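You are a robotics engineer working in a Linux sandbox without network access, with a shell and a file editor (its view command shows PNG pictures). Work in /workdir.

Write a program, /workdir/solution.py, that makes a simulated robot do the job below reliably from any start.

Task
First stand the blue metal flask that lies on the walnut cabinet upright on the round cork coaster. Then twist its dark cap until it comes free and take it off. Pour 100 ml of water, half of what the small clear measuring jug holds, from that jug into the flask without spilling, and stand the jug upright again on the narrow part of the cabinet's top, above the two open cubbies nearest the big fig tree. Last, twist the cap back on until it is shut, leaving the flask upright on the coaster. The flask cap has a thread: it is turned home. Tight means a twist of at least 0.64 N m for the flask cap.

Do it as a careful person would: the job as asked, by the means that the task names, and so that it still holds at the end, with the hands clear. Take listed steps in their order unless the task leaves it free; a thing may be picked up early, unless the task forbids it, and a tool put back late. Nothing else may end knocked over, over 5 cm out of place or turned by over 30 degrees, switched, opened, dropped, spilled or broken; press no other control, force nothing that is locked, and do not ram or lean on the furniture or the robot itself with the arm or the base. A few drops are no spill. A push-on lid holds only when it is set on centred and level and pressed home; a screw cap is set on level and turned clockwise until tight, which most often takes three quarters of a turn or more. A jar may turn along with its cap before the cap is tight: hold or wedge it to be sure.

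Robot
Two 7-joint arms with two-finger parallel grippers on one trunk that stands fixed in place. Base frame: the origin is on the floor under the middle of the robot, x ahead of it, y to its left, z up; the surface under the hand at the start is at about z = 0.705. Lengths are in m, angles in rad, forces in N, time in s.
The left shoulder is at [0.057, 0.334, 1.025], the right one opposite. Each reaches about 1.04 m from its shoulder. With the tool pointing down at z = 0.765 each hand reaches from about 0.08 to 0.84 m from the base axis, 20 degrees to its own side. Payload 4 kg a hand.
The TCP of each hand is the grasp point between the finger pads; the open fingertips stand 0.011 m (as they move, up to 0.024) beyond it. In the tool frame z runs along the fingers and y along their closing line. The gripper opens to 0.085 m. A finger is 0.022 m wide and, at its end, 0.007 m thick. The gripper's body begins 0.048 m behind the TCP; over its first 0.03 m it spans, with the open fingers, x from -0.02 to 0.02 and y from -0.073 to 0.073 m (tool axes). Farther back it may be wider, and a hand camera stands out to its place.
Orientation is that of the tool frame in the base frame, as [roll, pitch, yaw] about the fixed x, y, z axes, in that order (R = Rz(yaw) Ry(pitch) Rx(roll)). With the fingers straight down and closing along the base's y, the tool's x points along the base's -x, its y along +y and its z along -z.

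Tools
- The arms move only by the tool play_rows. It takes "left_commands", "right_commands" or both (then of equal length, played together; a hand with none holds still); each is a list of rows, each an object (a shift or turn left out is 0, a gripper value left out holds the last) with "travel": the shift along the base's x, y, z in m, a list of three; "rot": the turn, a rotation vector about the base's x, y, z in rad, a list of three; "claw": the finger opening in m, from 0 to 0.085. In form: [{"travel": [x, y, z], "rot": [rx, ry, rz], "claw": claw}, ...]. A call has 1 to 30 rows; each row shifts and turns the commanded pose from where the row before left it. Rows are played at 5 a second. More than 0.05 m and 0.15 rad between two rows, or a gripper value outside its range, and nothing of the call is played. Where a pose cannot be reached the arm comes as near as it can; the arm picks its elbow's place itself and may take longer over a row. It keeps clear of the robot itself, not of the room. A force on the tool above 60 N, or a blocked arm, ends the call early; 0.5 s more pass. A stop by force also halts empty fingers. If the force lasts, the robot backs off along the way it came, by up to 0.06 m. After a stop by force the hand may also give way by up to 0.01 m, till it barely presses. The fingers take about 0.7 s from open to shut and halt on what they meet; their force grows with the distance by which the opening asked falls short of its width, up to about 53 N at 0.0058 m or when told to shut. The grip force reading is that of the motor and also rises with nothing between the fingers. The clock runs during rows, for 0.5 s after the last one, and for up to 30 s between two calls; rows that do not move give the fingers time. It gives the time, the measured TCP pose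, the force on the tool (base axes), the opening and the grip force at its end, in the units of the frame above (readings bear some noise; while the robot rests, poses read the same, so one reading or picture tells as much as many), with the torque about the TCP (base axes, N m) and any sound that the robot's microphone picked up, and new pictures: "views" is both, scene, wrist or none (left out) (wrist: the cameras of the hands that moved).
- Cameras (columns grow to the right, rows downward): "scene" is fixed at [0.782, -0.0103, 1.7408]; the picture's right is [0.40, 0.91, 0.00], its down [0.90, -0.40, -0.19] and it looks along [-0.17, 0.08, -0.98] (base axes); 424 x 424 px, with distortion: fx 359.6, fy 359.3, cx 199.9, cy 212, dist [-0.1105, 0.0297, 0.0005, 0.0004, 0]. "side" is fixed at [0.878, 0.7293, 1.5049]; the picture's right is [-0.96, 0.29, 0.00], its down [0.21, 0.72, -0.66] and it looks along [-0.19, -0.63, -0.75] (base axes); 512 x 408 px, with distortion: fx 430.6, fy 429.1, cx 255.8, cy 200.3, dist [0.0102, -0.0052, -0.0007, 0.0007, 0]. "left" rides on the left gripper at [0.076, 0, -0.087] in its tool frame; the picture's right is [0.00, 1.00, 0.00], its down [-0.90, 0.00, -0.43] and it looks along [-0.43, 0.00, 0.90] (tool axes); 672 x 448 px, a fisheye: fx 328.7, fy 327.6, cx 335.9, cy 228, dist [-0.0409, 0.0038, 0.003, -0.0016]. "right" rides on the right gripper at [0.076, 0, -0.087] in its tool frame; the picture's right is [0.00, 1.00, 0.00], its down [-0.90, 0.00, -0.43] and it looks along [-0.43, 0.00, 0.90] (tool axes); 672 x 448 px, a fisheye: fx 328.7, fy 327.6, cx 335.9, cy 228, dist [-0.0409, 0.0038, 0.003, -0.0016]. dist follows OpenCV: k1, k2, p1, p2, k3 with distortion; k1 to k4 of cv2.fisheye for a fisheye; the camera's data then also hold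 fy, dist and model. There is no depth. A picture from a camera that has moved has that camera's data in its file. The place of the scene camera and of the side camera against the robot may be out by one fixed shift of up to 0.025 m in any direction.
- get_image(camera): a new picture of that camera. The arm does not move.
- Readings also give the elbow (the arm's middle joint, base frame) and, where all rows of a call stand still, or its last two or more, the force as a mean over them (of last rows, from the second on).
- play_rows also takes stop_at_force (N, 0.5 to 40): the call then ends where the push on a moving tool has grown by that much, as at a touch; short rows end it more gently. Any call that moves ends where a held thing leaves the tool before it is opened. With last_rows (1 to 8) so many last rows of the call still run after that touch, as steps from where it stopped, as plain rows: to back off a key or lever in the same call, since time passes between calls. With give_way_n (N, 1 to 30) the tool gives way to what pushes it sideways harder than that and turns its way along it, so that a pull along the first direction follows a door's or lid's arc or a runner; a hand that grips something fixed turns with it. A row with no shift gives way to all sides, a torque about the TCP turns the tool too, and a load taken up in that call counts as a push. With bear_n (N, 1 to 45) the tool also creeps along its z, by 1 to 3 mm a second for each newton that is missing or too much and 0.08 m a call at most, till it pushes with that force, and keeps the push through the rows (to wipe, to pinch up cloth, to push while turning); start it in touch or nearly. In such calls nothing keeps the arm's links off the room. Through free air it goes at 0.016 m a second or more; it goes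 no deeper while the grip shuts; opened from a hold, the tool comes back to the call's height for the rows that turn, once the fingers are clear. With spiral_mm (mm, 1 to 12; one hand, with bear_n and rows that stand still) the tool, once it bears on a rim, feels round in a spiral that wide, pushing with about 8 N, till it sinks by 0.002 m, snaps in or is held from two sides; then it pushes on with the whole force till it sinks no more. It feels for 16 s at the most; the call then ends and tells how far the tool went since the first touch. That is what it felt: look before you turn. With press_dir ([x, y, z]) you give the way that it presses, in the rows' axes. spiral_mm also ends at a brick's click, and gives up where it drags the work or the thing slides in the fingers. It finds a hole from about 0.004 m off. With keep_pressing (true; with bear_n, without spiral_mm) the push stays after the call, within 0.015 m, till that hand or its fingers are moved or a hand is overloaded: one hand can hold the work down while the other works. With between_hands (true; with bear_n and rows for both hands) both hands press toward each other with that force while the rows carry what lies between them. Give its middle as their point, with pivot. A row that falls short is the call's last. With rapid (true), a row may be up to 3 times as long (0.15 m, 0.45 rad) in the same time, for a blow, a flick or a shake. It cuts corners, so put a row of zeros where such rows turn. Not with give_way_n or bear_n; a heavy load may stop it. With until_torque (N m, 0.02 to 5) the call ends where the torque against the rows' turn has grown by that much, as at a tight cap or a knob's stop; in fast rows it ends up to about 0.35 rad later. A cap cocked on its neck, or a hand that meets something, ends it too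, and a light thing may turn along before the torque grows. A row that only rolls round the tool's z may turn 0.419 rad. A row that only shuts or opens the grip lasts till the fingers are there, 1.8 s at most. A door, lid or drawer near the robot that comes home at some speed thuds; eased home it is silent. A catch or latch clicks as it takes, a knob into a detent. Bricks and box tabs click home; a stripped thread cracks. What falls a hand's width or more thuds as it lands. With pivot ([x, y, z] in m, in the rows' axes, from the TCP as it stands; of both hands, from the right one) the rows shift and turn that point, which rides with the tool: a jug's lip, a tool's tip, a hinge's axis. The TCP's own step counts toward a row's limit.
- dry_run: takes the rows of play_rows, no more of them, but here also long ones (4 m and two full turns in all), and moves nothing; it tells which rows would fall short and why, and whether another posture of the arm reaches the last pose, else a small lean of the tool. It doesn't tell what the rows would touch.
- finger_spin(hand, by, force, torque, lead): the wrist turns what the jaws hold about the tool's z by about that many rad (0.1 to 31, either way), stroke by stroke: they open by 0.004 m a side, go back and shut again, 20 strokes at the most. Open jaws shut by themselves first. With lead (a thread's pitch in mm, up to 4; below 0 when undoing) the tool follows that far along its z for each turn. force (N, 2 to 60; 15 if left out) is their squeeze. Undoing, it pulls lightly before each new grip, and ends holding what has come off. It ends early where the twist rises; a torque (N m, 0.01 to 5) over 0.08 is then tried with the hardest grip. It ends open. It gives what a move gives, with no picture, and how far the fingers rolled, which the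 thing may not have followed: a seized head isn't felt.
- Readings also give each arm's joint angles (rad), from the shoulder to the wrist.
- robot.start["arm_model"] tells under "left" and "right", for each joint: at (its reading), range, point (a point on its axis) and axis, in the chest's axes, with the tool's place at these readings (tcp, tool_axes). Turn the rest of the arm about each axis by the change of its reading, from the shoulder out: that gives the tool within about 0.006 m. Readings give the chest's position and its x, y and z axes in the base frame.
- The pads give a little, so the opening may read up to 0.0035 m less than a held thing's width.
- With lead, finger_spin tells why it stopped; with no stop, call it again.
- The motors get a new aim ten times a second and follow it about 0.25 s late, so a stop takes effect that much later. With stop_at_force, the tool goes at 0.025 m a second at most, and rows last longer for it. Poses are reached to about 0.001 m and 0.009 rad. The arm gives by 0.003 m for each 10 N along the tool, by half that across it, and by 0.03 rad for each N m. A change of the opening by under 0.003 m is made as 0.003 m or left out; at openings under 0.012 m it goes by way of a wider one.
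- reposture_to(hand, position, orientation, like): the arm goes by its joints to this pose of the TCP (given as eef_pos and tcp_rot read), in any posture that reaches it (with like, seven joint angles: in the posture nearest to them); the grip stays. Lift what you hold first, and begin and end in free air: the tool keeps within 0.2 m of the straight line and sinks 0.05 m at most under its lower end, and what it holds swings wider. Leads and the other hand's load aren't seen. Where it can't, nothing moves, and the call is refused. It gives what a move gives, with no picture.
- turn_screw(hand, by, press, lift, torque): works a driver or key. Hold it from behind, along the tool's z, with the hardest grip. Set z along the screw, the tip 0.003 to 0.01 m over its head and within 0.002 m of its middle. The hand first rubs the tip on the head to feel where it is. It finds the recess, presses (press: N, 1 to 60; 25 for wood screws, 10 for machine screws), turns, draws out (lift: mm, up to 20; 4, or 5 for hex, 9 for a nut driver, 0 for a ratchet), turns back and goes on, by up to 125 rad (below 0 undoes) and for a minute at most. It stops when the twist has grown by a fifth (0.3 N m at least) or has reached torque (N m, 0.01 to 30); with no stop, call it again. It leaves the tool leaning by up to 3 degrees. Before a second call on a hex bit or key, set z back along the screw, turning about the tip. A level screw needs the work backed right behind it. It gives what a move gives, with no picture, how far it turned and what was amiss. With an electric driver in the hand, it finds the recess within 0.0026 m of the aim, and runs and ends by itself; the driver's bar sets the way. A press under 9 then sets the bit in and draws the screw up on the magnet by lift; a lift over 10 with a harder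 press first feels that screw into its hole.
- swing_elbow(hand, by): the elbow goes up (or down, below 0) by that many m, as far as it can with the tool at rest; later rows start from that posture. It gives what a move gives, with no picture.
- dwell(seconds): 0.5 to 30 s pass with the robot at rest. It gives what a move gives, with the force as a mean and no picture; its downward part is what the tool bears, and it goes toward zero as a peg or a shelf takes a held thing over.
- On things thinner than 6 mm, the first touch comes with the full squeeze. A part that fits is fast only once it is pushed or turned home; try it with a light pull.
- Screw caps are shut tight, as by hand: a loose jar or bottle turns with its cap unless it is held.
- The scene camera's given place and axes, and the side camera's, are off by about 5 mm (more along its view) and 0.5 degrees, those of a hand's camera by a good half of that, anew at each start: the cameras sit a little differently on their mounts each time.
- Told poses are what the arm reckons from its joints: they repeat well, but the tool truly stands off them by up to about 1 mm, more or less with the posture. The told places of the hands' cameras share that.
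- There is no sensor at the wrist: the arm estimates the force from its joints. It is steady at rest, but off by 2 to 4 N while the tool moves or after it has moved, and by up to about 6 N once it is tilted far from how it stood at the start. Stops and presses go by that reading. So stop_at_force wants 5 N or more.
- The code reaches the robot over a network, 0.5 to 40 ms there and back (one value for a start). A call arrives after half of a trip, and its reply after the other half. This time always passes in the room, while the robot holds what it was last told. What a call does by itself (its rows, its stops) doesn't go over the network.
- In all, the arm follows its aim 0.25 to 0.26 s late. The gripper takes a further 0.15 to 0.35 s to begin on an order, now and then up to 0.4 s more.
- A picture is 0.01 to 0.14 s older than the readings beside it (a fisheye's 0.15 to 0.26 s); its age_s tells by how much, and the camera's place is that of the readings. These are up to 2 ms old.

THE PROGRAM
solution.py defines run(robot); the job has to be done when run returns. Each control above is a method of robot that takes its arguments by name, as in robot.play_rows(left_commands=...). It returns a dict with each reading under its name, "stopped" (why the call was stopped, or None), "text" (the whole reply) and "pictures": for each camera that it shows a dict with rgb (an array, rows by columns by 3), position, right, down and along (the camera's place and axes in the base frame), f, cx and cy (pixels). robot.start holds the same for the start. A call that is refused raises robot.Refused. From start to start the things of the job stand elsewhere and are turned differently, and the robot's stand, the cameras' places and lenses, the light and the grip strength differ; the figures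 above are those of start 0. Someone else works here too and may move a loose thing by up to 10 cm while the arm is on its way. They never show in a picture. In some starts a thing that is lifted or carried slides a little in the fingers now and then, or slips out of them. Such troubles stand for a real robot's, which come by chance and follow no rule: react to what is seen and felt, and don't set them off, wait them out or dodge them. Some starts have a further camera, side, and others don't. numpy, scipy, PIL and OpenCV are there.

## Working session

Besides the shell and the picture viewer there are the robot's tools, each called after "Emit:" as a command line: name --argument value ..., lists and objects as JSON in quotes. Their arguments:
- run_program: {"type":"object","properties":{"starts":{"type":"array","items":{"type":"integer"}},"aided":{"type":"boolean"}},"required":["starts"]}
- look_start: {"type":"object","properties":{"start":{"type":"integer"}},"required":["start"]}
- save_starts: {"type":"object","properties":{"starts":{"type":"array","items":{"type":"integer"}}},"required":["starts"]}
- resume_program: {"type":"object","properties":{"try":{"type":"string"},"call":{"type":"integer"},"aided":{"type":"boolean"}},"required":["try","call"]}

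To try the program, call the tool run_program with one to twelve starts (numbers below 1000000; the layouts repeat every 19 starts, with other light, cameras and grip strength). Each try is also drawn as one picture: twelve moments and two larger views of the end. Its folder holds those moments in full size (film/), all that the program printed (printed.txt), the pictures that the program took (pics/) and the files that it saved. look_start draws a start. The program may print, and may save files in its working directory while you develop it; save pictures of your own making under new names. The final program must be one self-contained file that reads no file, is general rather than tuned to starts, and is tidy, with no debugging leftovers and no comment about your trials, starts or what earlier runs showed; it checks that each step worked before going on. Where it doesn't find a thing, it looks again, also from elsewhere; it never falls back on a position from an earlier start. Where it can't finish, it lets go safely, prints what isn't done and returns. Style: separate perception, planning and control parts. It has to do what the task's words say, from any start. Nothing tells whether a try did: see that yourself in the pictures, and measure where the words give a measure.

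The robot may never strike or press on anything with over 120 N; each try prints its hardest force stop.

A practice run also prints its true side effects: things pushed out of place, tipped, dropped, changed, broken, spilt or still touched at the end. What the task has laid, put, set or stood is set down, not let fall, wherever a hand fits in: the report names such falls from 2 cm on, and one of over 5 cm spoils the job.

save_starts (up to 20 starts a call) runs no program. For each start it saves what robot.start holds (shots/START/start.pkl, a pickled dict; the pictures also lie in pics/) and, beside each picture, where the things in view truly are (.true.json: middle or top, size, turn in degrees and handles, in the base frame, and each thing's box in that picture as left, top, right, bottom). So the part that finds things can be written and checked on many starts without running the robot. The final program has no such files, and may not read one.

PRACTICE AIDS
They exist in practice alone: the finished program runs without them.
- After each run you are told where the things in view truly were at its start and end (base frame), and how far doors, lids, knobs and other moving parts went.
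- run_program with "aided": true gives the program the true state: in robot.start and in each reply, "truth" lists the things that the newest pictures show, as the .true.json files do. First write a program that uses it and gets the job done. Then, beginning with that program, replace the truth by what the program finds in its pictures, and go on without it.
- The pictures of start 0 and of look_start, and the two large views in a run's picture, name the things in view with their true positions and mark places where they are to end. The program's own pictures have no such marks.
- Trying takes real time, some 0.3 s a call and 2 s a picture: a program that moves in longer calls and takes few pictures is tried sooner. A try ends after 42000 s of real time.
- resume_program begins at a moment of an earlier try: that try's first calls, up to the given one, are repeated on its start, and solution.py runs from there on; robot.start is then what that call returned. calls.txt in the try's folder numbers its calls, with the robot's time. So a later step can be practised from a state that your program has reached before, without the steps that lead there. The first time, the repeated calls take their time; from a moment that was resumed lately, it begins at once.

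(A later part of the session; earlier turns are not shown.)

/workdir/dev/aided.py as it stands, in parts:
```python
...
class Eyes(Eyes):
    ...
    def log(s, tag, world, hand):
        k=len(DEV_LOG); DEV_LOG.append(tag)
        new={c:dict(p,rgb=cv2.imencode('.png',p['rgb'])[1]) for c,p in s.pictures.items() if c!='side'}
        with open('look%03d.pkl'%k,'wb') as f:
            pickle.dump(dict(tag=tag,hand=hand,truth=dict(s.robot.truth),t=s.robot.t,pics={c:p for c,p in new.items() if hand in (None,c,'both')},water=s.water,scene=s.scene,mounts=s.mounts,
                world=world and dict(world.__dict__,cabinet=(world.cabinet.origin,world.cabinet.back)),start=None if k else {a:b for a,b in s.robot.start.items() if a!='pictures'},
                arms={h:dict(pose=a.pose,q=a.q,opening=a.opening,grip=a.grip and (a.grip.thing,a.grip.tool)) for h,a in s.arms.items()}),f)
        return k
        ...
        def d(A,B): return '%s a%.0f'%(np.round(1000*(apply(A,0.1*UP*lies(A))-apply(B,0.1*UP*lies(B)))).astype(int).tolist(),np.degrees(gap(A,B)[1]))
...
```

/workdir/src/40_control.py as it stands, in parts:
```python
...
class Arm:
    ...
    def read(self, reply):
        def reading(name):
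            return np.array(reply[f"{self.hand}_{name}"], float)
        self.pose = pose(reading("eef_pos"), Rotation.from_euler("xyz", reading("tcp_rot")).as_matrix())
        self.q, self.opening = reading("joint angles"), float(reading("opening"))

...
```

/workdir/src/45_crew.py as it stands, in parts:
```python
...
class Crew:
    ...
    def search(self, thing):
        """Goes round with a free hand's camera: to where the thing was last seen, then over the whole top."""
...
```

Emit:
run_program --starts '[19,20,21,22,25,26,27,28,29,31,33,36]' --aided true

```text
start 19: the program ran to its end; ended at 420 s after 192 calls; force stops 0; side effects: none; picture: runs/025_start19/film.png
truly, at the start (base frame, m): vacuum flask middle [0.763, 0.182, 0.738], turned 96.0 degrees; coaster middle [0.683, 0.012, 0.708], turned -175.0 degrees; measuring jug middle [0.743, -0.153, 0.777], turned 179.0 degrees; narrow walnut top top [0.81, 0.169, 0.705], turned -90.0 degrees; flask cap middle [0.664, 0.173, 0.738], turned 96.0 degrees
truly, at the end (base frame, m): vacuum flask middle [0.679, 0.012, 0.812], turned -103.0 degrees; coaster middle [0.687, 0.011, 0.708], turned -176.0 degrees; measuring jug middle [0.743, -0.153, 0.777], turned 179.0 degrees; narrow walnut top top [0.81, 0.169, 0.705], turned -90.0 degrees; flask cap middle [0.679, 0.012, 0.912], turned 143.0 degrees; dark cloth middle [0.804, -0.403, 0.721], its own corners [[0.784, -0.383, 0.706], [0.733, -0.44, 0.721], [0.861, -0.51, 0.706], [0.863, -0.363, 0.706]], 37% lying open
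FAKE drop at tilt 85 Trouble: the cap slipped out. real 1045 s

start 20: the program ran to its end; ended at 736 s after 312 calls; force stops 0; side effects: none; picture: runs/025_start20/film.png
truly, at the start (base frame, m): vacuum flask middle [0.863, 0.082, 0.738], turned 96.0 degrees; coaster middle [0.844, -0.075, 0.708], turned 179.0 degrees; measuring jug middle [0.822, -0.241, 0.777], turned -17.0 degrees; narrow walnut top top [0.91, 0.068, 0.705], turned -90.0 degrees
truly, at the end (base frame, m): vacuum flask middle [0.845, -0.076, 0.812], turned -110.0 degrees; coaster middle [0.845, -0.076, 0.708], turned 179.0 degrees; measuring jug middle [0.822, -0.241, 0.777], turned -17.0 degrees; narrow walnut top top [0.91, 0.068, 0.705], turned -90.0 degrees; dark cloth middle [0.904, -0.503, 0.721], its own corners [[0.883, -0.483, 0.706], [0.833, -0.54, 0.721], [0.961, -0.61, 0.706], [0.963, -0.463, 0.706]], 37% lying open; flask cap middle [1.05, 0.399, 0.738], turned -161.0 degrees
FAKE drop at tilt 90 Trouble: the cap slipped out. Trouble: the right hand finds no way to the flask. Trouble: the right hand finds no way to the flask. Trouble: the right hand finds no way to the flask. Trouble: the right hand finds no way to the flask. Trouble: the right hand finds no way to the flask. Trouble: the right hand finds no way to the flask. Trouble: the right hand finds no way to the flask. Trouble: the right hand finds no way to the flask. Trouble: the right hand finds no way to the flask. Trouble: the right hand finds no way to the flask. Trouble: the right hand finds no way to real 1620 s

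start 21: the program ran to its end; ended at 493 s after 249 calls; force stops 0; side effects: none; picture: runs/025_start21/film.png
truly, at the start (base frame, m): vacuum flask middle [0.863, 0.132, 0.738], turned 96.0 degrees; coaster middle [0.775, -0.007, 0.708], turned -19.0 degrees; measuring jug middle [0.975, -0.073, 0.777], turned 116.0 degrees; narrow walnut top top [0.91, 0.118, 0.705], turned -90.0 degrees; flask cap middle [0.764, 0.122, 0.738], turned 96.0 degrees
truly, at the end (base frame, m): vacuum flask middle [0.769, -0.011, 0.812], turned -123.0 degrees; coaster middle [0.777, -0.007, 0.708], turned -19.0 degrees; measuring jug middle [0.761, -0.319, 0.777], turned 91.0 degrees; narrow walnut top top [0.91, 0.118, 0.705], turned -90.0 degrees; flask cap middle [0.769, -0.011, 0.912], turned 75.0 degrees; dark cloth middle [0.904, -0.453, 0.721], its own corners [[0.883, -0.433, 0.706], [0.833, -0.49, 0.721], [0.961, -0.56, 0.706], [0.963, -0.413, 0.706]], 37% lying open
truly, parts that move: flip cap turns from 0 (shut) to 140 (open) degrees: -0 at the start, -0 to -0 on the way, -0 at the end; loop of the wrist strap turns from -70 (shut) to 70 (open) degrees: -2.9 at the start, -2.9 to -2.9 on the way, -2.9 at the end; carry loop turns from 0 (shut) to 95 (open) degrees: -0 at the start, -0 to -0 on the way, -0 at the end; flip top turns from 0 (shut) to 110 (open) degrees: -0 at the start, -0 to -0 on the way, -0 at the end; wrist strap turns from -62 (shut) to 100 (open) degrees: -62 at the start, -62 to -62 on the way, -62 at the end
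FAKE drop at tilt 115 Trouble: the cap slipped out. real 1305 s

start 22: the program ran to its end; ended at 908 s after 447 calls; force stops 0; side effects: none; picture: runs/025_start22/film.png
truly, at the start (base frame, m): vacuum flask middle [0.763, 0.082, 0.738], turned 96.0 degrees; coaster middle [0.699, -0.226, 0.708], turned -157.0 degrees; measuring jug middle [0.901, -0.113, 0.777], turned 159.0 degrees; narrow walnut top top [0.81, 0.068, 0.705], turned -90.0 degrees; flask cap middle [0.664, 0.072, 0.738], turned 96.0 degrees
truly, at the end (base frame, m): vacuum flask middle [0.697, -0.226, 0.812], turned -139.0 degrees; coaster middle [0.699, -0.227, 0.708], turned -156.0 degrees; measuring jug middle [0.901, -0.113, 0.777], turned 159.0 degrees; narrow walnut top top [0.81, 0.068, 0.705], turned -90.0 degrees; flask cap middle [0.697, -0.226, 0.912], turned 109.0 degrees; dark cloth middle [0.804, -0.503, 0.721], its own corners [[0.783, -0.483, 0.706], [0.733, -0.54, 0.721], [0.861, -0.61, 0.706], [0.863, -0.463, 0.706]], 37% lying open; pothos in a red pot middle [0.762, -0.762, 0.884], turned -90.0 degrees
truly, parts that move: sip flap turns from 0 (shut) to 120 (open) degrees: -0 at the start, -0 to -0 on the way, -0 at the end; loop of the wrist strap turns from -70 (shut) to 70 (open) degrees: -2.9 at the start, -2.9 to -2.9 on the way, -2.9 at the end; carry strap turns from 0 (shut) to 170 (open) degrees: 0 at the start, 0 to 0 on the way, 0 at the end; flip top turns from 0 (shut) to 110 (open) degrees: -0 at the start, -0 to -0 on the way, -0 at the end; wrist strap turns from -62 (shut) to 100 (open) degrees: -62 at the start, -62 to -62 on the way, -62 at the end
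solution.py:1811: UserWarning: Gimbal lock detected. Setting third angle to zero since it is not possible to uniquely determine all angles.
  route = self.travel(arm, routes)
FAKE drop at tilt 135 Trouble: the cap slipped out. Trouble: the left hand was stopped in row 6 (left hand): the held thing left the tool; the commanded pose is now the measured one. Trouble: the left hand was stopped in row 7 (left hand): the held thing left the tool; the commanded pose is now the measured one. real 1927 s

start 25: the program ran to its end; ended at 815 s after 437 calls; force stops 0; side effects: none; picture: runs/025_start25/film.png
truly, at the start (base frame, m): vacuum flask middle [0.863, 0.132, 0.738], turned 96.0 degrees; coaster middle [0.971, -0.07, 0.708], turned -99.0 degrees; measuring jug middle [0.813, -0.185, 0.777], turned -89.0 degrees; narrow walnut top top [0.91, 0.118, 0.705], turned -90.0 degrees; flask cap middle [0.764, 0.122, 0.738], turned 96.0 degrees
truly, at the end (base frame, m): vacuum flask middle [0.967, -0.063, 0.812], turned -108.0 degrees; coaster middle [0.972, -0.069, 0.708], turned -99.0 degrees; measuring jug middle [0.813, -0.185, 0.777], turned -89.0 degrees; narrow walnut top top [0.91, 0.118, 0.705], turned -90.0 degrees; flask cap middle [0.967, -0.063, 0.912], turned 71.0 degrees; dark cloth middle [0.907, -0.454, 0.72], its own corners [[0.883, -0.433, 0.706], [0.846, -0.493, 0.718], [0.962, -0.561, 0.706], [0.963, -0.413, 0.706]], 37% lying open
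truly, parts that move: first walnut drawer slides from 0 (shut) to 270 (open) mm: 0 at the start, 0 to 0 on the way, 0 at the end; sip flap turns from 0 (shut) to 120 (open) degrees: -0 at the start, -0 to -0 on the way, -0 at the end; flip top turns from 0 (shut) to 110 (open) degrees: -0 at the start, -0 to -0 on the way, -0 at the end; wrist strap turns from -62 (shut) to 100 (open) degrees: -62 at the start, -62 to -62 on the way, -62 at the end; carry strap turns from 0 (shut) to 170 (open) degrees: 0 at the start, 0 to 0 on the way, 0 at the end; loop of the wrist strap turns from -70 (shut) to 70 (open) degrees: -2.9 at the start, -2.9 to -2.9 on the way, -2.9 at the end
solution.py:1811: UserWarning: Gimbal lock detected. Setting third angle to zero since it is not possible to uniquely determine all angles.
  route = self.travel(arm, routes)
Trouble: the cap slipped out of the right hand. FAKE drop at tilt 90 Trouble: the cap slipped out. Trouble: the cap slipped out of the right hand. real 1863 s

start 26: the program ran to its end; ended at 479 s after 223 calls; force stops 0; side effects: none; picture: runs/025_start26/film.png
truly, at the start (base frame, m): vacuum flask middle [0.813, 0.182, 0.738], turned 96.0 degrees; coaster middle [0.749, 0.016, 0.708], turned 96.0 degrees; measuring jug middle [0.903, -0.149, 0.777], turned 71.0 degrees; narrow walnut top top [0.86, 0.168, 0.705], turned -90.0 degrees; flask cap middle [0.714, 0.172, 0.738], turned 96.0 degrees
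truly, at the end (base frame, m): vacuum flask middle [0.75, 0.017, 0.812], turned -108.0 degrees; coaster middle [0.75, 0.015, 0.708], turned 97.0 degrees; measuring jug middle [0.903, -0.149, 0.777], turned 71.0 degrees; narrow walnut top top [0.86, 0.168, 0.705], turned -90.0 degrees; flask cap middle [0.75, 0.017, 0.912], turned 112.0 degrees; dark cloth middle [0.854, -0.403, 0.721], its own corners [[0.833, -0.383, 0.706], [0.783, -0.44, 0.721], [0.911, -0.51, 0.706], [0.913, -0.363, 0.706]], 37% lying open
truly, parts that move: flip cap turns from 0 (shut) to 140 (open) degrees: -0 at the start, -0 to -0 on the way, -0 at the end; loop of the wrist strap turns from -70 (shut) to 70 (open) degrees: -2.9 at the start, -2.9 to -2.9 on the way, -2.9 at the end; carry loop turns from 0 (shut) to 95 (open) degrees: -0 at the start, -0 to -0 on the way, -0 at the end; flip top turns from 0 (shut) to 110 (open) degrees: -0 at the start, -0 to -0 on the way, -0 at the end; wrist strap turns from -62 (shut) to 100 (open) degrees: -62 at the start, -62 to -62 on the way, -62 at the end
FAKE drop at tilt 51 Trouble: the cap slipped out. real 1154 s

start 27: the program ran to its end; ended at 1526 s after 879 calls; force stops 0; side effects: flask/cap on the floor; picture: runs/025_start27/film.png
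truly, at the start (base frame, m): vacuum flask middle [0.763, 0.182, 0.738], turned 96.0 degrees; coaster middle [0.742, -0.064, 0.708], turned 118.0 degrees; measuring jug middle [0.928, -0.123, 0.777], turned 52.0 degrees; narrow walnut top top [0.81, 0.168, 0.705], turned -90.0 degrees; flask cap middle [0.664, 0.172, 0.738], turned 96.0 degrees
truly, at the end (base frame, m): vacuum flask middle [0.742, -0.064, 0.812], turned -110.0 degrees; coaster middle [0.743, -0.064, 0.708], turned 119.0 degrees; measuring jug middle [0.928, -0.123, 0.777], turned 52.0 degrees; narrow walnut top top [0.81, 0.168, 0.705], turned -90.0 degrees; dark cloth middle [0.804, -0.403, 0.721], its own corners [[0.783, -0.383, 0.706], [0.733, -0.44, 0.721], [0.861, -0.51, 0.706], [0.863, -0.363, 0.706]], 37% lying open
Trouble: the left hand was stopped in row 9 (left hand): the held thing left the tool; the commanded pose is now the measured one. FAKE drop at tilt 90 Trouble: the cap slipped out. Trouble: the cap is not to be seen. Trouble: the cap is not to be seen. Trouble: the cap is not to be seen. Trouble: the cap is not to be seen. Trouble: the cap is not to be seen. Trouble: the cap is not to be seen. Trouble: the cap is not to be seen. Trouble: the cap is not to be seen. Trouble: the cap is not to be seen. Trouble: the cap is not to be seen. Not done: shut the flask again. real 2555 s

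start 28: the program ran to its end; ended at 574 s after 288 calls; force stops 0; side effects: none; picture: runs/025_start28/film.png
truly, at the start (base frame, m): vacuum flask middle [0.813, 0.082, 0.738], turned 96.0 degrees; coaster middle [0.916, -0.034, 0.708], turned 85.0 degrees; measuring jug middle [0.854, -0.18, 0.777], turned 13.0 degrees; narrow walnut top top [0.86, 0.068, 0.705], turned -90.0 degrees; flask cap middle [0.714, 0.072, 0.738], turned 96.0 degrees
truly, at the end (base frame, m): vacuum flask middle [0.91, -0.033, 0.812], turned -94.0 degrees; coaster middle [0.916, -0.036, 0.708], turned 86.0 degrees; measuring jug middle [0.854, -0.18, 0.777], turned 13.0 degrees; narrow walnut top top [0.86, 0.068, 0.705], turned -90.0 degrees; flask cap middle [0.91, -0.033, 0.912], turned 173.0 degrees; dark cloth middle [0.854, -0.503, 0.721], its own corners [[0.833, -0.483, 0.706], [0.783, -0.54, 0.721], [0.911, -0.61, 0.706], [0.913, -0.463, 0.706]], 37% lying open
truly, parts that move: flip top turns from 0 (shut) to 110 (open) degrees: -0 at the start, -0 to -0 on the way, -0 at the end; wrist strap turns from -62 (shut) to 100 (open) degrees: -62 at the start, -62 to -62 on the way, -62 at the end; loop of the wrist strap turns from -70 (shut) to 70 (open) degrees: -2.9 at the start, -2.9 to -2.9 on the way, -2.9 at the end; sip flap turns from 0 (shut) to 120 (open) degrees: -0 at the start, -0 to -0 on the way, -0 at the end; carry strap turns from 0 (shut) to 170 (open) degrees: 0 at the start, 0 to 0 on the way, 0 at the end
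solution.py:1811: UserWarning: Gimbal lock detected. Setting third angle to zero since it is not possible to uniquely determine all angles.
  route = self.travel(arm, routes)
FAKE drop at tilt 90 Trouble: the cap slipped out. real 1400 s

start 29: the program ran to its end; ended at 648 s after 351 calls; force stops 0; side effects: none; picture: runs/025_start29/film.png
truly, at the start (base frame, m): vacuum flask middle [0.813, 0.132, 0.738], turned 96.0 degrees; coaster middle [0.957, -0.002, 0.708], turned 113.0 degrees; measuring jug middle [0.892, -0.175, 0.777], turned 21.0 degrees; narrow walnut top top [0.86, 0.118, 0.705], turned -90.0 degrees; flask cap middle [0.714, 0.122, 0.738], turned 96.0 degrees
truly, at the end (base frame, m): vacuum flask middle [0.954, -0.006, 0.812], turned -101.0 degrees; coaster middle [0.958, -0.002, 0.708], turned 113.0 degrees; measuring jug middle [0.892, -0.175, 0.777], turned 21.0 degrees; narrow walnut top top [0.86, 0.118, 0.705], turned -90.0 degrees; flask cap middle [0.954, -0.006, 0.912], turned 59.0 degrees; dark cloth middle [0.854, -0.453, 0.721], its own corners [[0.833, -0.433, 0.706], [0.783, -0.49, 0.721], [0.911, -0.56, 0.706], [0.913, -0.413, 0.706]], 37% lying open
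truly, parts that move: loop of the wrist strap turns from -70 (shut) to 70 (open) degrees: -2.9 at the start, -2.9 to -2.9 on the way, -2.9 at the end; sip flap turns from 0 (shut) to 120 (open) degrees: -0 at the start, -0 to -0 on the way, -0 at the end; carry strap turns from 0 (shut) to 170 (open) degrees: 0 at the start, 0 to 0 on the way, 0 at the end; flip top turns from 0 (shut) to 110 (open) degrees: -0 at the start, -0 to -0 on the way, -0 at the end; wrist strap turns from -62 (shut) to 100 (open) degrees: -62 at the start, -62 to -62 on the way, -62 at the end
solution.py:1811: UserWarning: Gimbal lock detected. Setting third angle to zero since it is not possible to uniquely determine all angles.
  route = self.travel(arm, routes)
FAKE drop at tilt 145 Trouble: the cap slipped out. real 1529 s

start 31: the program ran to its end; ended at 852 s after 363 calls; force stops 0; side effects: none; picture: runs/025_start31/film.png
truly, at the start (base frame, m): vacuum flask middle [0.516, 0.704, 0.738], turned 141.0 degrees; coaster middle [0.676, 0.695, 0.708], turned -51.0 degrees; measuring jug middle [0.612, 0.522, 0.777], turned 101.0 degrees; narrow walnut top top [0.56, 0.728, 0.705], turned -45.0 degrees; flask cap middle [0.453, 0.627, 0.738], turned 141.0 degrees
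truly, at the end (base frame, m): vacuum flask middle [0.674, 0.693, 0.812], turned -92.0 degrees; coaster middle [0.676, 0.695, 0.708], turned -51.0 degrees; measuring jug middle [0.612, 0.522, 0.777], turned 101.0 degrees; narrow walnut top top [0.56, 0.728, 0.705], turned -45.0 degrees; flask cap middle [0.674, 0.693, 0.912], turned -145.0 degrees
truly, parts that move: first walnut drawer slides from 0 (shut) to 270 (open) mm: 0 at the start, 0 to 0 on the way, 0 at the end; sip flap turns from 0 (shut) to 120 (open) degrees: -0 at the start, -0 to -0 on the way, -0 at the end; carry strap turns from 0 (shut) to 170 (open) degrees: 0 at the start, 0 to 0 on the way, 0 at the end; loop of the wrist strap turns from -70 (shut) to 70 (open) degrees: -2.9 at the start, -2.9 to -2.9 on the way, -2.9 at the end; flip top turns from 0 (shut) to 110 (open) degrees: -0 at the start, -0 to -0 on the way, -0 at the end; wrist strap turns from -62 (shut) to 100 (open) degrees: -62 at the start, -62 to -62 on the way, -62 at the end
solution.py:1811: UserWarning: Gimbal lock detected. Setting third angle to zero since it is not possible to uniquely determine all angles.
  route = self.travel(arm, routes)
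Trouble: the cap slipped out of the right hand. Trouble: the left hand finds no way to the flask. real 1931 s

start 33: the program ran to its end; ended at 2095 s after 969 calls; force stops 0; side effects: flask/cap on the floor; picture: runs/025_start33/film.png
truly, at the start (base frame, m): vacuum flask middle [0.813, 0.132, 0.738], turned 96.0 degrees; coaster middle [0.748, 0.0, 0.708], turned 2.0 degrees; measuring jug middle [0.891, -0.155, 0.777], turned -21.0 degrees; narrow walnut top top [0.86, 0.119, 0.705], turned -90.0 degrees; flask cap middle [0.714, 0.123, 0.738], turned 96.0 degrees
truly, at the end (base frame, m): vacuum flask middle [0.747, 0.003, 0.812], turned -102.0 degrees; coaster middle [0.749, 0.0, 0.708], turned 2.0 degrees; measuring jug middle [0.891, -0.155, 0.777], turned -21.0 degrees; narrow walnut top top [0.86, 0.119, 0.705], turned -90.0 degrees; dark cloth middle [0.854, -0.453, 0.721], its own corners [[0.834, -0.433, 0.706], [0.783, -0.49, 0.721], [0.911, -0.56, 0.706], [0.913, -0.413, 0.706]], 37% lying open
Trouble: the cap slipped out of the left hand. Trouble: the cap could not be gripped. Trouble: the cap is not to be seen. Trouble: the cap is not to be seen. Trouble: the cap is not to be seen. Trouble: the cap is not to be seen. Trouble: the cap is not to be seen. Trouble: the cap is not to be seen. Trouble: the cap is not to be seen. Trouble: the cap is not to be seen. Trouble: the cap is not to be seen. Trouble: the cap is not to be seen. Not done: pour 100 ml into it; stand the jug on the narrow top; shut the flask again. real 3562 s

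start 36: the program ran to its end; ended at 531 s after 257 calls; force stops 0; side effects: none; picture: runs/025_start36/film.png
truly, at the start (base frame, m): vacuum flask middle [0.763, 0.182, 0.738], turned 96.0 degrees; coaster middle [0.821, 0.05, 0.708], turned -137.0 degrees; measuring jug middle [0.856, -0.12, 0.777], turned 179.0 degrees; narrow walnut top top [0.81, 0.169, 0.705], turned -90.0 degrees; flask cap middle [0.664, 0.173, 0.738], turned 96.0 degrees
truly, at the end (base frame, m): vacuum flask middle [0.813, 0.05, 0.812], turned -92.0 degrees; coaster middle [0.825, 0.05, 0.708], turned -138.0 degrees; measuring jug middle [0.856, -0.12, 0.777], turned 179.0 degrees; narrow walnut top top [0.81, 0.169, 0.705], turned -90.0 degrees; flask cap middle [0.813, 0.05, 0.912], turned 106.0 degrees; dark cloth middle [0.804, -0.403, 0.721], its own corners [[0.784, -0.383, 0.706], [0.733, -0.44, 0.721], [0.861, -0.51, 0.706], [0.863, -0.363, 0.706]], 37% lying open
truly, parts that move: loop of the wrist strap turns from -70 (shut) to 70 (open) degrees: -2.9 at the start, -2.9 to -2.9 on the way, -2.9 at the end; sip flap turns from 0 (shut) to 120 (open) degrees: -0 at the start, -0 to -0 on the way, -0 at the end; carry strap turns from 0 (shut) to 170 (open) degrees: 0 at the start, 0 to 0 on the way, 0 at the end; flip top turns from 0 (shut) to 110 (open) degrees: -0 at the start, -0 to -0 on the way, -0 at the end; wrist strap turns from -62 (shut) to 100 (open) degrees: -62 at the start, -62 to -62 on the way, -62 at the end
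FAKE drop at tilt 115 Trouble: the cap slipped out. real 1228 s
```

```bash
cd /workdir; for s in 19 20 21 22 25 26 27 28 29 31 33 36; do echo "== $s"; grep -n "Trouble\|FAKE\|Not done" runs/025_start$s/log.txt | cut -c1-110 | head -6; done
```

```text
== 19
100:FAKE drop at tilt 85
103:Trouble: the cap slipped out.
== 20
118:FAKE drop at tilt 90
121:Trouble: the cap slipped out.
167:Trouble: the right hand finds no way to the flask.
194:Trouble: the right hand finds no way to the flask.
221:Trouble: the right hand finds no way to the flask.
248:Trouble: the right hand finds no way to the flask.
== 21
112:FAKE drop at tilt 115
115:Trouble: the cap slipped out.
== 22
161:FAKE drop at tilt 135
164:Trouble: the cap slipped out.
212:Trouble: the left hand was stopped in row 6 (left hand): the held thing left the tool; the commanded pose 
242:Trouble: the left hand was stopped in row 7 (left hand): the held thing left the tool; the commanded pose 
== 25
170:Trouble: the cap slipped out of the right hand.
217:FAKE drop at tilt 90
220:Trouble: the cap slipped out.
249:Trouble: the cap slipped out of the right hand.
== 26
94:FAKE drop at tilt 51
97:Trouble: the cap slipped out.
== 27
100:Trouble: the left hand was stopped in row 9 (left hand): the held thing left the tool; the commanded pose 
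129:FAKE drop at tilt 90
132:Trouble: the cap slipped out.
199:Trouble: the cap is not to be seen.
261:Trouble: the cap is not to be seen.
325:Trouble: the cap is not to be seen.
== 28
136:FAKE drop at tilt 90
139:Trouble: the cap slipped out.
== 29
158:FAKE drop at tilt 145
161:Trouble: the cap slipped out.
== 31
111:Trouble: the cap slipped out of the right hand.
177:Trouble: the left hand finds no way to the flask.
== 33
94:Trouble: the cap slipped out of the left hand.
174:Trouble: the cap could not be gripped.
247:Trouble: the cap is not to be seen.
306:Trouble: the cap is not to be seen.
350:Trouble: the cap is not to be seen.
407:Trouble: the cap is not to be seen.
== 36
96:FAKE drop at tilt 115
99:Trouble: the cap slipped out.
```

```bash
cd /workdir && cat > dev/capline.py <<'P'
"""the cap's story in a run: capline.py run from to"""
import sys,re
run,a,b=sys.argv[1],int(sys.argv[2]),int(sys.argv[3])
for i,l in enumerate(open(run+'/log.txt').read().splitlines(),1):
    if a<=i<=b:
        l=re.sub(r' F\[.*?\] M\[.*?\]','',l); l=re.sub(r' q\[.*?\]','',l); l=re.sub(r' oM\[.*?\]','',l); l=l.replace('; the commanded pose is now the measured one','')
        print(i,l[:230])
P
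python3 dev/capline.py runs/025_start33 75 175
```

```text
75   #64 t135.2 play l n12 [0.7462, 0.0019, 0.9188] o0.0848 | lag[0, 0, 1]
76   #65 t137.0 play l n1 [0.7466, 0.0029, 0.9185] o0.0661 | lag[1, 1, 1]
77   #66 t140.1 play l n13 [0.7465, 0.0025, 0.9191] o0.0661 | lag[1, 0, 1] HELD cap d[0, 1, 1] dt0 | flask[0.747, 0.002, 0.813] y-102 t0 cap[0.747, 0.002, 0.917] y-18 t0
78   #67 t141.6 play l n5 [0.747, 0.0027, 0.9235] o0.0661 | lag[1, 1, -3] HELD cap d[0, 0, 1] dt0 | flask[0.748, 0.003, 0.817] y-102 t0 cap[0.747, 0.003, 0.921] y-18 t0
79   #68 t143.2 play l n5 [0.7469, 0.0025, 0.9196] o0.0661 | lag[1, 0, 1] HELD cap d[-1, 1, 1] dt0 | flask[0.747, 0.002, 0.813] y-102 t0 cap[0.747, 0.002, 0.917] y-18 t0
80   #69 t144.7 play l n1 [0.7468, 0.0021, 0.9203] o0.0848 | lag[1, 0, 2] flask[0.747, 0.003, 0.813] y-102 t0 cap[0.747, 0.003, 0.917] y-18 t0
81   #70 t147.7 play l n12 [0.7463, 0.002, 0.9205] o0.0848 | lag[0, 0, 2]
82   #71 t149.5 play l n1 [0.7465, 0.0025, 0.9199] o0.0661 | lag[1, 0, 1] coaster[0.749, 0.0, 0.708] y2 t0
83   #72 t152.6 play l n13 [0.7467, 0.0022, 0.9217] o0.0661 | lag[1, 0, 2] HELD cap d[0, 0, 1] dt0 | cap[0.747, 0.002, 0.919] y72 t0
84   #73 t154.1 play l n5 [0.747, 0.0021, 0.9285] o0.0661 | lag[1, 0, 1] HELD cap d[-1, 0, 1] dt0 | cap[0.747, 0.002, 0.926] y72 t0
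85   #74 t155.7 play l n5 [0.7464, 0.002, 0.9656] o0.0661 | lag[1, 0, 2] HELD cap d[-1, 0, 1] dt0 | cap[0.746, 0.002, 0.963] y72 t0
86   #75 t156.6 play l n2 [0.7456, 0.0021, 0.9626] o0.0661 | lag[0, 0, -1] HELD cap d[0, 0, 1] dt0 | cap[0.746, 0.002, 0.96] y72 t0
87   #76 t159.6 play l n12 [0.7459, 0.002, 0.9628] o0.0661 | lag[0, 0, -1] HELD cap d[-1, 0, 1] dt0 | cap[0.746, 0.003, 0.96] y-18 t0
88   look31 track cap left ok 0.71 n48 lean 0.2 slide [-1, 0, 1] a0.0 ERR [1, 0, 0] dt0.2 (4.5s)
89   #79 t162.5 play l n2 [0.7455, 0.0023, 0.9646] o0.0661 | lag[0, 0, 0] HELD cap d[0, 0, -1] dt0 | cap[0.746, 0.003, 0.962] y-18 t0
90   #80 t164.4 play l n7 [0.7119, 0.0965, 0.9651] o0.0661 | lag[0, 0, 0] HELD cap d[-1, 0, 0] dt0 | cap[0.712, 0.097, 0.962] y-18 t0
91   #81 t168.4 play l n16 [0.808, 0.3187, 0.8273] o0.0661 | lag[-1, 1, -1] HELD cap d[-1, 0, 0] dt0 | cap[0.808, 0.319, 0.824] y22 t0
92   #82 t173.0 play l n20 [0.8082, 0.3179, 0.8275] o0.0655 | lag[-1, 0, -1] HELD cap d[-1, 0, 0] dt1 | cap[0.809, 0.315, 0.826] y139 t53
93   #83 t174.7 play l n5 [0.8082, 0.3184, 0.7888] o0.0281 STOP stopped in row 5 (left hand): the held thing left the tool | lag[-1, 0, -1] HELD cap d[-11, 17, -34] dt1 |
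94 Trouble: the cap slipped out of the left hand.
95   #84 t176.4 play l n1 [0.8083, 0.3182, 0.7889] o0.0851 | lag[0, 0, 0]
96   #85 t178.9 play l n10 [0.7654, 0.3438, 0.8749] o0.0851 | lag[0, 0, -1]
97   #86 t180.2 play r n1 [0.7446, 0.0031, 0.7711] o0.0851 | lag[0, 0, 0] flask[0.747, 0.003, 0.812] y-102 t0
98   #87 t182.7 play r n10 [0.6472, 0.0097, 0.7921] o0.0851 | lag[0, 0, 0]
99   #88 t184.8 play l n7 [0.6689, 0.2225, 1.0213] o0.0851 | lag[0, -1, 0]
100   #89 t190.3 play r n24 [0.6697, -0.2238, 1.0208] o0.0851 | lag[1, 0, 0]
101   look32 locate flask left ok 0.68 n123 d0.49 at [0.745, 0.004, 0.711] moved [-1, 1, 0] a0 ERR [-2, 1, 0] a0 (2.6s)
102   look33 locate jug left ok 0.51 n133 d0.64 at [0.875, -0.147, 0.705] moved [-2, 3, 0] a0 ERR [-2, 3, 0] a0 (0.7s)
103   look34 locate coaster scene ok 0.64 n42 d1.02 at [0.747, 0.001, 0.711] moved [-1, 1, 0] a0 ERR [-2, 1, 0] a0 (1.7s)
104   look35 capped False
105   #94 t196.7 play r n19 [0.7723, -0.1734, 0.9534] o0.0851 | lag[1, 0, 0]
106   look36 locate jug right ok 0.66 n176 d0.39 at [0.877, -0.15, 0.705] moved [0, 0, 0] a0 ERR [0, 0, 0] a0 (2.5s)
107   look37 locate coaster right NONE 0.12 n56 (0.2s)
108   #97 t202.6 play l n20 [0.6481, 0.048, 0.9584] o0.0851 | lag[0, -1, -1]
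109   look38 locate flask left ok 0.65 n121 d0.38 at [0.748, 0.003, 0.711] moved [2, 1, 0] a0 ERR [1, 0, 0] a0 (3.2s)
110   look39 locate coaster left ok 0.73 n43 d0.38 at [0.749, 0.0, 0.711] moved [1, 0, 0] a0 ERR [0, 0, 0] a0 (0.0s)
111   look40 locate cap left NONE 0.45 n28 (1.4s)
112   look41 locate cap right ok 0.53 n40 d0.35 at [0.666, -0.242, 0.738] ERR [3, -462, 0] a152 (3.9s)
113   #101 t208.2 play r n7 [0.5801, -0.214, 0.8967] o0.0851 | lag[1, 0, 1]
114   look42 locate cap right NONE 0.04 n49 (3.7s)
115   look43 locate cap scene NONE 0.15 n75 (2.4s)
116   #105 t212.4 play r n6 [0.4894, -0.2048, 1.0404] o0.0851 | lag[1, 0, 1]
117   look44 locate cap right NONE 0.46 n54 (5.0s)
118   look45 locate cap scene NONE 0.33 n43 (6.6s)
119   #109 t220.5 play l n7 [0.585, -0.0806, 1.0395] o0.0851 | lag[0, -1, 0]
120   look46 locate cap left NONE 0.06 n75 (4.9s)
121   look47 locate cap scene NONE 0.32 n42 (5.7s)
122   #113 t230.2 play r n13 [0.7162, -0.1913, 1.0071] o0.0851 | lag[1, 1, 0]
123   look48 locate cap right NONE 0.45 n54 (3.6s)
124   look49 locate cap scene ok 0.55 n38 d1.06 at [0.579, -0.314, 0.738] moved [-117, -29, 0] a30 ERR [-114, -492, 0] a179 (4.5s)
125   look50 locate coaster right NONE 0.06 n72 (0.2s)
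126   #117 t242.3 play r n22 [0.6445, -0.3003, 1.1115] o0.0851 | lag[1, -1, 1]
127   #118 t243.2 play r n2 [0.6437, -0.299, 1.1101] o0.0851 | lag[0, 0, 0]
128   #119 t247.8 repo l n0 [0.7566, -0.1862, 1.0643] o0.0851 |
129   #120 t251.3 repo l n0 [0.6077, -0.2339, 0.8171] o0.0851 |
130   look51 locate cap left NONE 0.11 n45 (4.4s)
131   #123 t256.6 play r n13 [0.4609, -0.3606, 1.0715] o0.0851 | lag[0, 0, 0]
132   look52 locate cap right NONE 0.24 n75 (4.1s)
133   look53 locate cap scene NONE 0.41 n38 (6.8s)
134   #127 t269.5 play l n30 [0.4793, -0.1784, 1.0187] o0.0851 | lag[0, 0, 1]
135   #128 t270.8 play l n4 [0.4648, -0.1718, 1.0409] o0.0851 | lag[0, 0, 1]
136   look54 locate cap left NONE 0.05 n75 (4.6s)
137   look55 locate cap scene NONE 0.14 n75 (6.0s)
138   #132 t283.1 play r n27 [0.7155, -0.1905, 1.0074] o0.0851 | lag[1, 1, 1]
139   look56 locate cap right NONE 0.45 n54 (3.9s)
140   look57 locate cap scene ok 0.52 n37 d1.06 at [0.577, -0.312, 0.738] moved [-1, 1, 0] a0 ERR [-115, -490, 0] a179 (5.4s)
141   #136 t294.0 play r n22 [0.6437, -0.2989, 1.1116] o0.0851 | lag[0, 0, 1]
142   #137 t301.4 play l n30 [0.594, -0.2274, 0.8387] o0.0851 | lag[1, 0, -1]
143   #138 t302.7 play l n4 [0.6072, -0.2338, 0.8168] o0.0851 | lag[0, 0, 0]
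144   look58 locate cap left NONE 0.05 n56 (4.2s)
145   #141 t306.7 play r n8 [0.4604, -0.3606, 1.0729] o0.0851 | lag[-1, 0, 2]
146   look59 locate cap right NONE 0.20 n75 (3.8s)
147   look60 locate cap scene NONE 0.39 n35 (6.4s)
148   #145 t319.8 play l n30 [0.4785, -0.1782, 1.0184] o0.0851 | lag[0, 0, 1]
149   #146 t321.3 play l n4 [0.4653, -0.1721, 1.0405] o0.0851 | lag[1, 0, 1]
150   look61 locate cap left NONE 0.05 n75 (3.6s)
151   look62 locate cap scene NONE 0.14 n75 (5.7s)
152   #150 t333.3 play r n27 [0.7149, -0.1906, 1.0089] o0.0851 | lag[0, 1, 2]
153   #151 t334.2 play r n2 [0.7147, -0.1916, 1.007] o0.0851 | lag[0, 0, 0]
154   look63 locate cap right NONE 0.44 n54 (4.9s)
155   look64 locate cap scene ok 0.50 n39 d1.06 at [0.577, -0.313, 0.738] moved [-2, 0, 0] a0 ERR [-116, -491, 0] a179 (5.1s)
156   #155 t345.1 play r n22 [0.6437, -0.2996, 1.1117] o0.0851 | lag[0, -1, 1]
157   #156 t352.6 play l n30 [0.5939, -0.2272, 0.8391] o0.0851 | lag[0, 1, 0]
158   #157 t353.9 play l n4 [0.6073, -0.2339, 0.8176] o0.0851 | lag[0, 0, 0]
159   look65 locate cap left NONE 0.05 n75 (7.8s)
160   #160 t359.0 play l n10 [0.5925, -0.2963, 0.7402] o0.0851 | lag[0, 0, 0]
161   #161 t361.1 play l n1 [0.593, -0.296, 0.7405] o0.0000 | lag[1, 0, 0]
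162   #162 t362.8 play l n1 [0.593, -0.2961, 0.7406] o0.0851 | lag[1, 0, 0]
163   #163 t365.4 play l n10 [0.6078, -0.2337, 0.8177] o0.0851 | lag[0, 0, 0]
164   look66 locate cap left NONE 0.05 n75 (8.0s)
165   #166 t371.7 play l n10 [0.5927, -0.2962, 0.7405] o0.0851 | lag[0, 0, 0]
166   #167 t373.4 play l n1 [0.5928, -0.2961, 0.7402] o0.0000 | lag[0, 0, 0]
167   #168 t375.4 play l n1 [0.5928, -0.2961, 0.7403] o0.0851 | lag[0, 0, 0]
168   #169 t377.9 play l n10 [0.6083, -0.2338, 0.8174] o0.0851 | lag[1, 0, 0]
169   look67 locate cap left NONE 0.10 n44 (5.6s)
170   #172 t383.9 play l n10 [0.5921, -0.2962, 0.7402] o0.0851 | lag[0, 0, 0]
171   #173 t385.4 play l n1 [0.5921, -0.2963, 0.7403] o0.0000 | lag[0, 0, 0]
172   #174 t386.9 play l n1 [0.5921, -0.2963, 0.7403] o0.0851 | lag[0, 0, 0]
173   #175 t389.4 play l n10 [0.6075, -0.2341, 0.8175] o0.0851 | lag[0, 0, 0]
174 Trouble: the cap could not be gripped.
175   #176 t392.6 play l n13 [0.6703, 0.2233, 1.0215] o0.0851 | lag[0, 0, 0]
```

```bash
cd /workdir && for s in 22 25 27 31; do echo "== $s"; for n in $(grep -n "Trouble: the cap slipped out of\|left the tool; the commanded pose is now the measured one\.$" runs/025_start$s/log.txt | cut -d: -f1); do python3 dev/capline.py runs/025_start$s $((n-7)) $((n+1)) | cut -c1-250; echo; done; done
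```

```text
== 22
205   #195 t377.6 repo l n0 [0.3674, 0.0626, 0.6122] o0.0853 |
206   #196 t382.3 repo l n0 [0.5943, -0.0636, 0.9005] o0.0853 |
207   #197 t383.8 play l n5 [0.6181, -0.0808, 0.7798] o0.0853 | lag[0, 0, -1]
208   look49 locate cap left ok 0.72 n71 d0.17 at [0.666, -0.082, 0.746] moved [0, -1, 0] a0 ERR [0, 0, 0] a0 (2.1s)
209   #200 t387.4 play l n10 [0.6583, -0.081, 0.7255] o0.0853 | lag[0, 1, 0]
210   #201 t389.2 play l n1 [0.6575, -0.0818, 0.726] o0.0655 | lag[0, 0, 0] cap[0.666, -0.082, 0.726] y-131 t180
211   #202 t391.0 play l n30 [0.6569, -0.0814, 0.7856] o0.0485 STOP stopped in row 6 (left hand): the held thing left the tool | lag[-1, 0, 1] HELD cap d[-61, 2, 0] dt1 | cap[0.665, -0.082, 0.725] y-134 t180
212 Trouble: the left hand was stopped in row 6 (left hand): the held thing left the tool.
213   #203 t392.5 play l n5 [0.6566, -0.0819, 0.8259] o0.0000 | lag[0, -1, 0] HELD cap d[-101, 2, 1] dt1 |

235   #225 t449.0 repo l n0 [0.6787, -0.0512, 0.8126] o0.0848 |
236   #226 t453.8 repo l n0 [0.5359, -0.0223, 0.9998] o0.0848 |
237   #227 t456.4 play l n7 [0.6167, -0.0808, 0.781] o0.0848 | lag[1, 1, 0]
238   look61 locate cap left ok 0.71 n71 d0.17 at [0.665, -0.081, 0.746] moved [0, 1, 0] a0 ERR [0, 1, 0] a0 (2.5s)
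239   #230 t460.1 play l n10 [0.657, -0.0806, 0.7255] o0.0848 | lag[0, 0, 0]
240   #231 t461.9 play l n1 [0.6569, -0.0805, 0.7256] o0.0653 | lag[0, 1, 0] cap[0.665, -0.081, 0.726] y-134 t180
241   #232 t463.7 play l n30 [0.6572, -0.0805, 0.7861] o0.0545 STOP stopped in row 7 (left hand): the held thing left the tool | lag[-1, 1, 1] HELD cap d[-61, 6, 6] dt2 | cap[0.671, -0.084, 0.725] y-133 t180
242 Trouble: the left hand was stopped in row 7 (left hand): the held thing left the tool.
243   #233 t465.4 play l n5 [0.6575, -0.0807, 0.8258] o0.0000 | lag[0, 0, 0] HELD cap d[-101, 7, 5] dt2 |

== 25
163   #155 t262.6 play r n5 [0.9695, -0.0665, 0.9214] o0.0655 | lag[0, 0, 3] HELD cap d[-2, 0, 2] dt0 | flask[0.972, -0.067, 0.813] y-122 t1
164   #156 t263.9 play r n1 [0.9699, -0.0668, 0.9218] o0.0853 | lag[0, 0, 3] flask[0.971, -0.067, 0.813] y-122 t1
165   #157 t265.5 play r n4 [0.9693, -0.067, 0.9213] o0.0853 | lag[-1, 0, 3] cap[0.969, -0.066, 0.917] y-43 t1
166   #158 t267.3 play r n1 [0.9691, -0.0665, 0.9218] o0.0653 | lag[-1, 0, 3] cap[0.97, -0.066, 0.917] y-43 t1
167   #159 t268.7 play r n4 [0.9697, -0.0666, 0.922] o0.0653 | lag[0, 0, 3] HELD cap d[-2, 0, 2] dt0 | cap[0.97, -0.066, 0.918] y-18 t1
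168   #160 t270.2 play r n5 [0.9694, -0.067, 0.9296] o0.0653 | lag[0, 0, 3] HELD cap d[-2, -1, 3] dt0 | cap[0.97, -0.066, 0.925] y-18 t1
169   #161 t272.7 play r n5 [0.9694, -0.0668, 0.9662] o0.0000 STOP stopped in row 5 (right hand): the held thing left the tool | lag[0, 0, 3] HELD cap d[-39, 0, 28] dt0 | cap[0.97, -0.066, 0.917] y-17 t1
170 Trouble: the cap slipped out of the right hand.
171   #162 t274.2 play r n1 [0.9693, -0.0669, 0.9669] o0.0847 | lag[0, 0, 1]

242   look64 locate coaster right NONE 0.00 n6 (0.0s)
243   #230 t415.8 play r n30 [0.456, -0.4362, 0.8437] o0.0853 | lag[0, 0, -1] drawer[0.481, -0.566, 0.622] y0 t0
244   #231 t418.1 play r n9 [0.4635, -0.447, 0.822] o0.0853 | lag[0, 0, 0]
245   look65 locate cap right ok 0.71 n73 d0.22 at [0.483, -0.369, 0.738] moved [-4, 2, 0] a4 ERR [-44, -154, 0] a180 (2.8s)
246   #234 t422.4 play r n13 [0.4761, -0.3898, 0.7396] o0.0853 | lag[0, 0, -1]
247   #235 t424.2 play r n1 [0.4763, -0.39, 0.7395] o0.0653 | lag[0, 0, -1]
248   #236 t431.5 play r n30 [0.6802, -0.4256, 0.784] o0.0139 STOP stopped in row 30 (right hand): the held thing left the tool | lag[-1, 0, -1] HELD cap d[-69, -21, 16] dt166 | cap[0.659, -0.385, 0.725] y107 t180
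249 Trouble: the cap slipped out of the right hand.
250   #237 t433.4 play r n1 [0.6801, -0.4258, 0.784] o0.0853 | lag[0, 0, 0]

== 27
93   #82 t169.4 play l n5 [0.7422, -0.0646, 0.9658] o0.0656 | lag[0, 0, 2] HELD cap d[0, -1, 2] dt0 | cap[0.743, -0.064, 0.963] y19 t0
94   #83 t170.3 play l n2 [0.7431, -0.0642, 0.9631] o0.0656 | lag[0, 0, 0] HELD cap d[0, 0, 2] dt0 | cap[0.744, -0.064, 0.96] y19 t0
95   #84 t172.6 play l n9 [0.7426, -0.0631, 0.9625] o0.0656 | lag[0, 1, -1] HELD cap d[0, 0, 2] dt0 | cap[0.743, -0.064, 0.959] y-51 t1
96   look31 track cap left ok 0.66 n48 lean 0.1 slide [0, 0, 2] a0.0 ERR [0, 0, 1] dt0.1 (5.6s)
97   #87 t175.5 play l n2 [0.7425, -0.0635, 0.9653] o0.0656 | lag[1, 0, 0] HELD cap d[0, 0, 0] dt0 | cap[0.743, -0.064, 0.962] y-51 t0
98   #88 t177.4 play l n7 [0.6995, 0.0273, 0.9651] o0.0656 | lag[0, 0, 0] HELD cap d[-1, 0, 0] dt0 | cap[0.7, 0.027, 0.962] y-51 t0
99   #89 t179.7 play l n16 [0.7316, 0.1526, 0.8937] o0.0406 STOP stopped in row 9 (left hand): the held thing left the tool | lag[-29, -115, 65] HELD cap d[-49, 26, 162] dt179 | cap[0.736, 0.108, 0.725] y38 t180
100 Trouble: the left hand was stopped in row 9 (left hand): the held thing left the tool.
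101   #90 t181.4 play l n5 [0.7321, 0.1529, 0.934] o0.0000 | lag[0, 0, 0] HELD cap d[-69, 26, 197] dt179 |

== 31
104   #97 t223.6 play r n2 [0.6625, -0.0176, 0.9592] o0.0653 | lag[0, 0, 0] HELD cap d[-1, 0, 0] dt0 | cap[0.662, -0.018, 0.955] y-22 t0
105   #98 t225.5 play r n7 [0.5621, -0.0225, 0.959] o0.0653 | lag[0, -1, -1] HELD cap d[0, 0, 0] dt0 | cap[0.562, -0.023, 0.955] y-22 t0
106   REFUSED reposture_to it found no way there; nothing moved
107   #99 t228.9 repo r n0 [0.6728, -0.0504, 0.9613] o0.0653 | HELD cap d[-1, 0, 0] dt0 | flask[0.661, -0.017, 0.807] y-111 t0 cap[0.673, -0.051, 0.957] y1 t5
108   #100 t231.8 repo r n0 [0.6681, -0.1343, 0.9493] o0.0653 | HELD cap d[0, 0, 1] dt0 | cap[0.668, -0.134, 0.945] y24 t0
109   #101 t233.9 play r n8 [0.6968, -0.1241, 0.8287] o0.0653 | lag[0, 1, 0] HELD cap d[0, 0, 0] dt0 | cap[0.697, -0.124, 0.825] y24 t0
110   #102 t238.4 play r n28 [0.6972, -0.1246, 0.8297] o0.0000 STOP stopped in row 17 (right hand): the held thing left the tool | lag[0, 0, 1] HELD cap d[12, -9, 134] dt111 | cap[0.751, -0.054, 0.725] y123 t180
111 Trouble: the cap slipped out of the right hand.
112   #103 t240.1 play r n1 [0.6972, -0.1245, 0.8298] o0.0853 | lag[0, 0, 0]
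```

```bash
cd /workdir && grep -h "locate cap .* ok" runs/025_*/log.txt | python3 -c "
import sys,re,numpy as np
R=[]
for l in sys.stdin:
    m=re.search(r'cap (\w+) ok ([\d.]+) n(\d+) d([\d.]+) at (\[.*?\]).*ERR (\[.*?\]) a(\d+)',l)
    if m: R.append((m[1][0]=='s',eval(m[5])[2],float(m[2]),int(m[3]),float(m[4]),np.linalg.norm(eval(m[6])),int(m[7])))
for sc in (0,1):
  for z,name in ((0.705,'up'),(0.738,'side'),(0.746,'down')):
    r=[x for x in R if x[0]==sc and abs(x[1]-z)<0.002]
    print('scene' if sc else 'hand',name,' '.join('%.2f/%d/%.1f:%d,%d'%x[2:] for x in sorted(set(r),key=lambda x:x[2]))[:1500]); print()
"
```

```text
hand up 0.45/73/0.2:0,0 0.54/75/0.5:41,180 0.61/73/0.2:0,0 0.61/75/0.2:41,180 0.63/73/0.2:2,0 0.63/71/0.3:0,0 0.65/71/0.2:1,0 0.65/71/0.2:1,0 0.67/71/0.2:1,0 0.68/73/0.2:1,0 0.69/71/0.2:1,0 0.70/71/0.2:1,0 0.70/71/0.2:1,0 0.70/71/0.3:1,0 0.71/73/0.2:0,0 0.71/71/0.2:1,0 0.71/73/0.2:1,0 0.71/70/0.3:1,0 0.72/72/0.3:1,0 0.72/72/0.4:1,0 0.73/73/0.3:1,0 0.73/73/0.3:1,0 0.73/73/0.2:0,0 0.73/73/0.3:1,0 0.74/73/0.2:1,0 0.74/73/0.2:0,0 0.74/73/0.2:1,0 0.74/73/0.3:1,0 0.74/73/0.2:0,0 0.75/73/0.2:0,0 0.75/73/0.2:2,0 0.75/48/0.2:1,0 0.75/73/0.2:1,0 0.76/73/0.2:1,0 0.76/71/0.2:1,0 0.77/73/0.3:0,0 0.77/48/0.2:1,0

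hand side 0.38/49/0.3:1,1 0.38/49/0.3:2,1 0.39/49/0.3:2,1 0.47/54/0.4:162,32 0.47/54/0.4:179,41 0.48/50/0.4:155,78 0.48/54/0.4:163,32 0.49/50/0.4:157,78 0.50/50/0.4:155,78 0.50/50/0.4:153,78 0.50/50/0.4:154,78 0.50/50/0.4:157,77 0.50/50/0.4:155,77 0.51/42/0.4:437,49 0.51/41/0.3:464,151 0.51/41/0.3:463,152 0.51/50/0.4:153,78 0.52/40/0.3:463,152 0.52/37/0.9:59,89 0.53/40/0.3:462,152 0.53/71/0.2:158,179 0.53/40/0.3:462,151 0.54/75/0.3:160,176 0.55/38/0.7:95,111 0.55/71/0.3:159,178 0.56/43/0.3:226,148 0.62/75/0.8:95,128 0.62/49/0.6:4,2 0.71/73/0.2:160,180 0.71/75/0.8:1,1 0.71/71/0.6:161,176 0.81/75/0.7:2,3 0.81/75/0.7:3,3 0.81/75/0.7:2,3 0.81/75/0.7:3,3 0.81/75/0.7:3,3 0.81/75/0.7:3,3 0.81/75/0.7:2,4 0.82/75/0.7:3,3

hand down 0.58/49/0.2:1,0 0.58/71/0.4:0,0 0.60/71/0.4:1,0 0.61/71/0.5:1,0 0.61/49/0.2:1,0 0.64/47/0.1:2,0 0.64/55/0.5:3,0 0.65/71/0.4:0,0 0.66/71/0.5:3,0 0.67/47/0.1:1,0 0.68/71/0.3:2,0 0.68/47/0.1:1,0 0.68/71/0.3:1,0 0.69/71/0.5:2,0 0.69/71/0.5:2,0 0.70/71/0.2:0,0 0.71/71/0.3:1,0 0.71/65/0.2:0,0 0.71/71/0.2:1,0 0.71/69/0.2:1,0 0.71/71/0.3:1,0 0.72/71/0.3:1,0 0.72/71/0.2:0,0 0.73/71/0.3:1,0 0.73/71/0.2:0,0 0.73/71/0.3:0,0 0.74/69/0.3:1,0 0.74/71/0.2:0,0 0.74/69/0.2:0,0 0.74/69/0.2:0,0 0.75/71/0.3:1,0 0.75/71/0.2:1,0 0.75/69/0.3:0,0 0.75/71/0.3:2,0 0.76/69/0.3:1,0 0.76/71/0.3:1,0 0.77/69/0.2:0,0 0.77/69/0.3:2,0 0.78/71/0.3:1,0 0.78/71/0.3:1,0

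scene up 0.45/75/1.2:5,0 0.50/75/1.1:1,0 0.50/75/1.1:41,180 0.50/38/1.1:382,110 0.52/75/1.1:1,0 0.60/75/1.1:1,0 0.61/75/1.1:2,0 0.63/75/1.1:1,0 0.64/75/1.1:5,0 0.65/75/1.0:2,0 0.70/75/1.1:1,0

scene side 0.44/56/1.3:112,99 0.44/57/1.3:113,98 0.47/57/1.3:113,98 0.49/39/1.1:505,179 0.50/39/1.1:504,179 0.51/39/1.1:502,179 0.52/36/1.1:506,179 0.52/37/1.1:503,179 0.53/57/1.3:113,96 0.55/38/1.1:505,179 0.77/75/1.1:3,2 0.79/75/1.1:3,2 0.79/75/1.1:3,1 0.80/75/1.1:3,2 0.80/75/1.1:3,1

scene down 0.48/71/1.1:5,0
```

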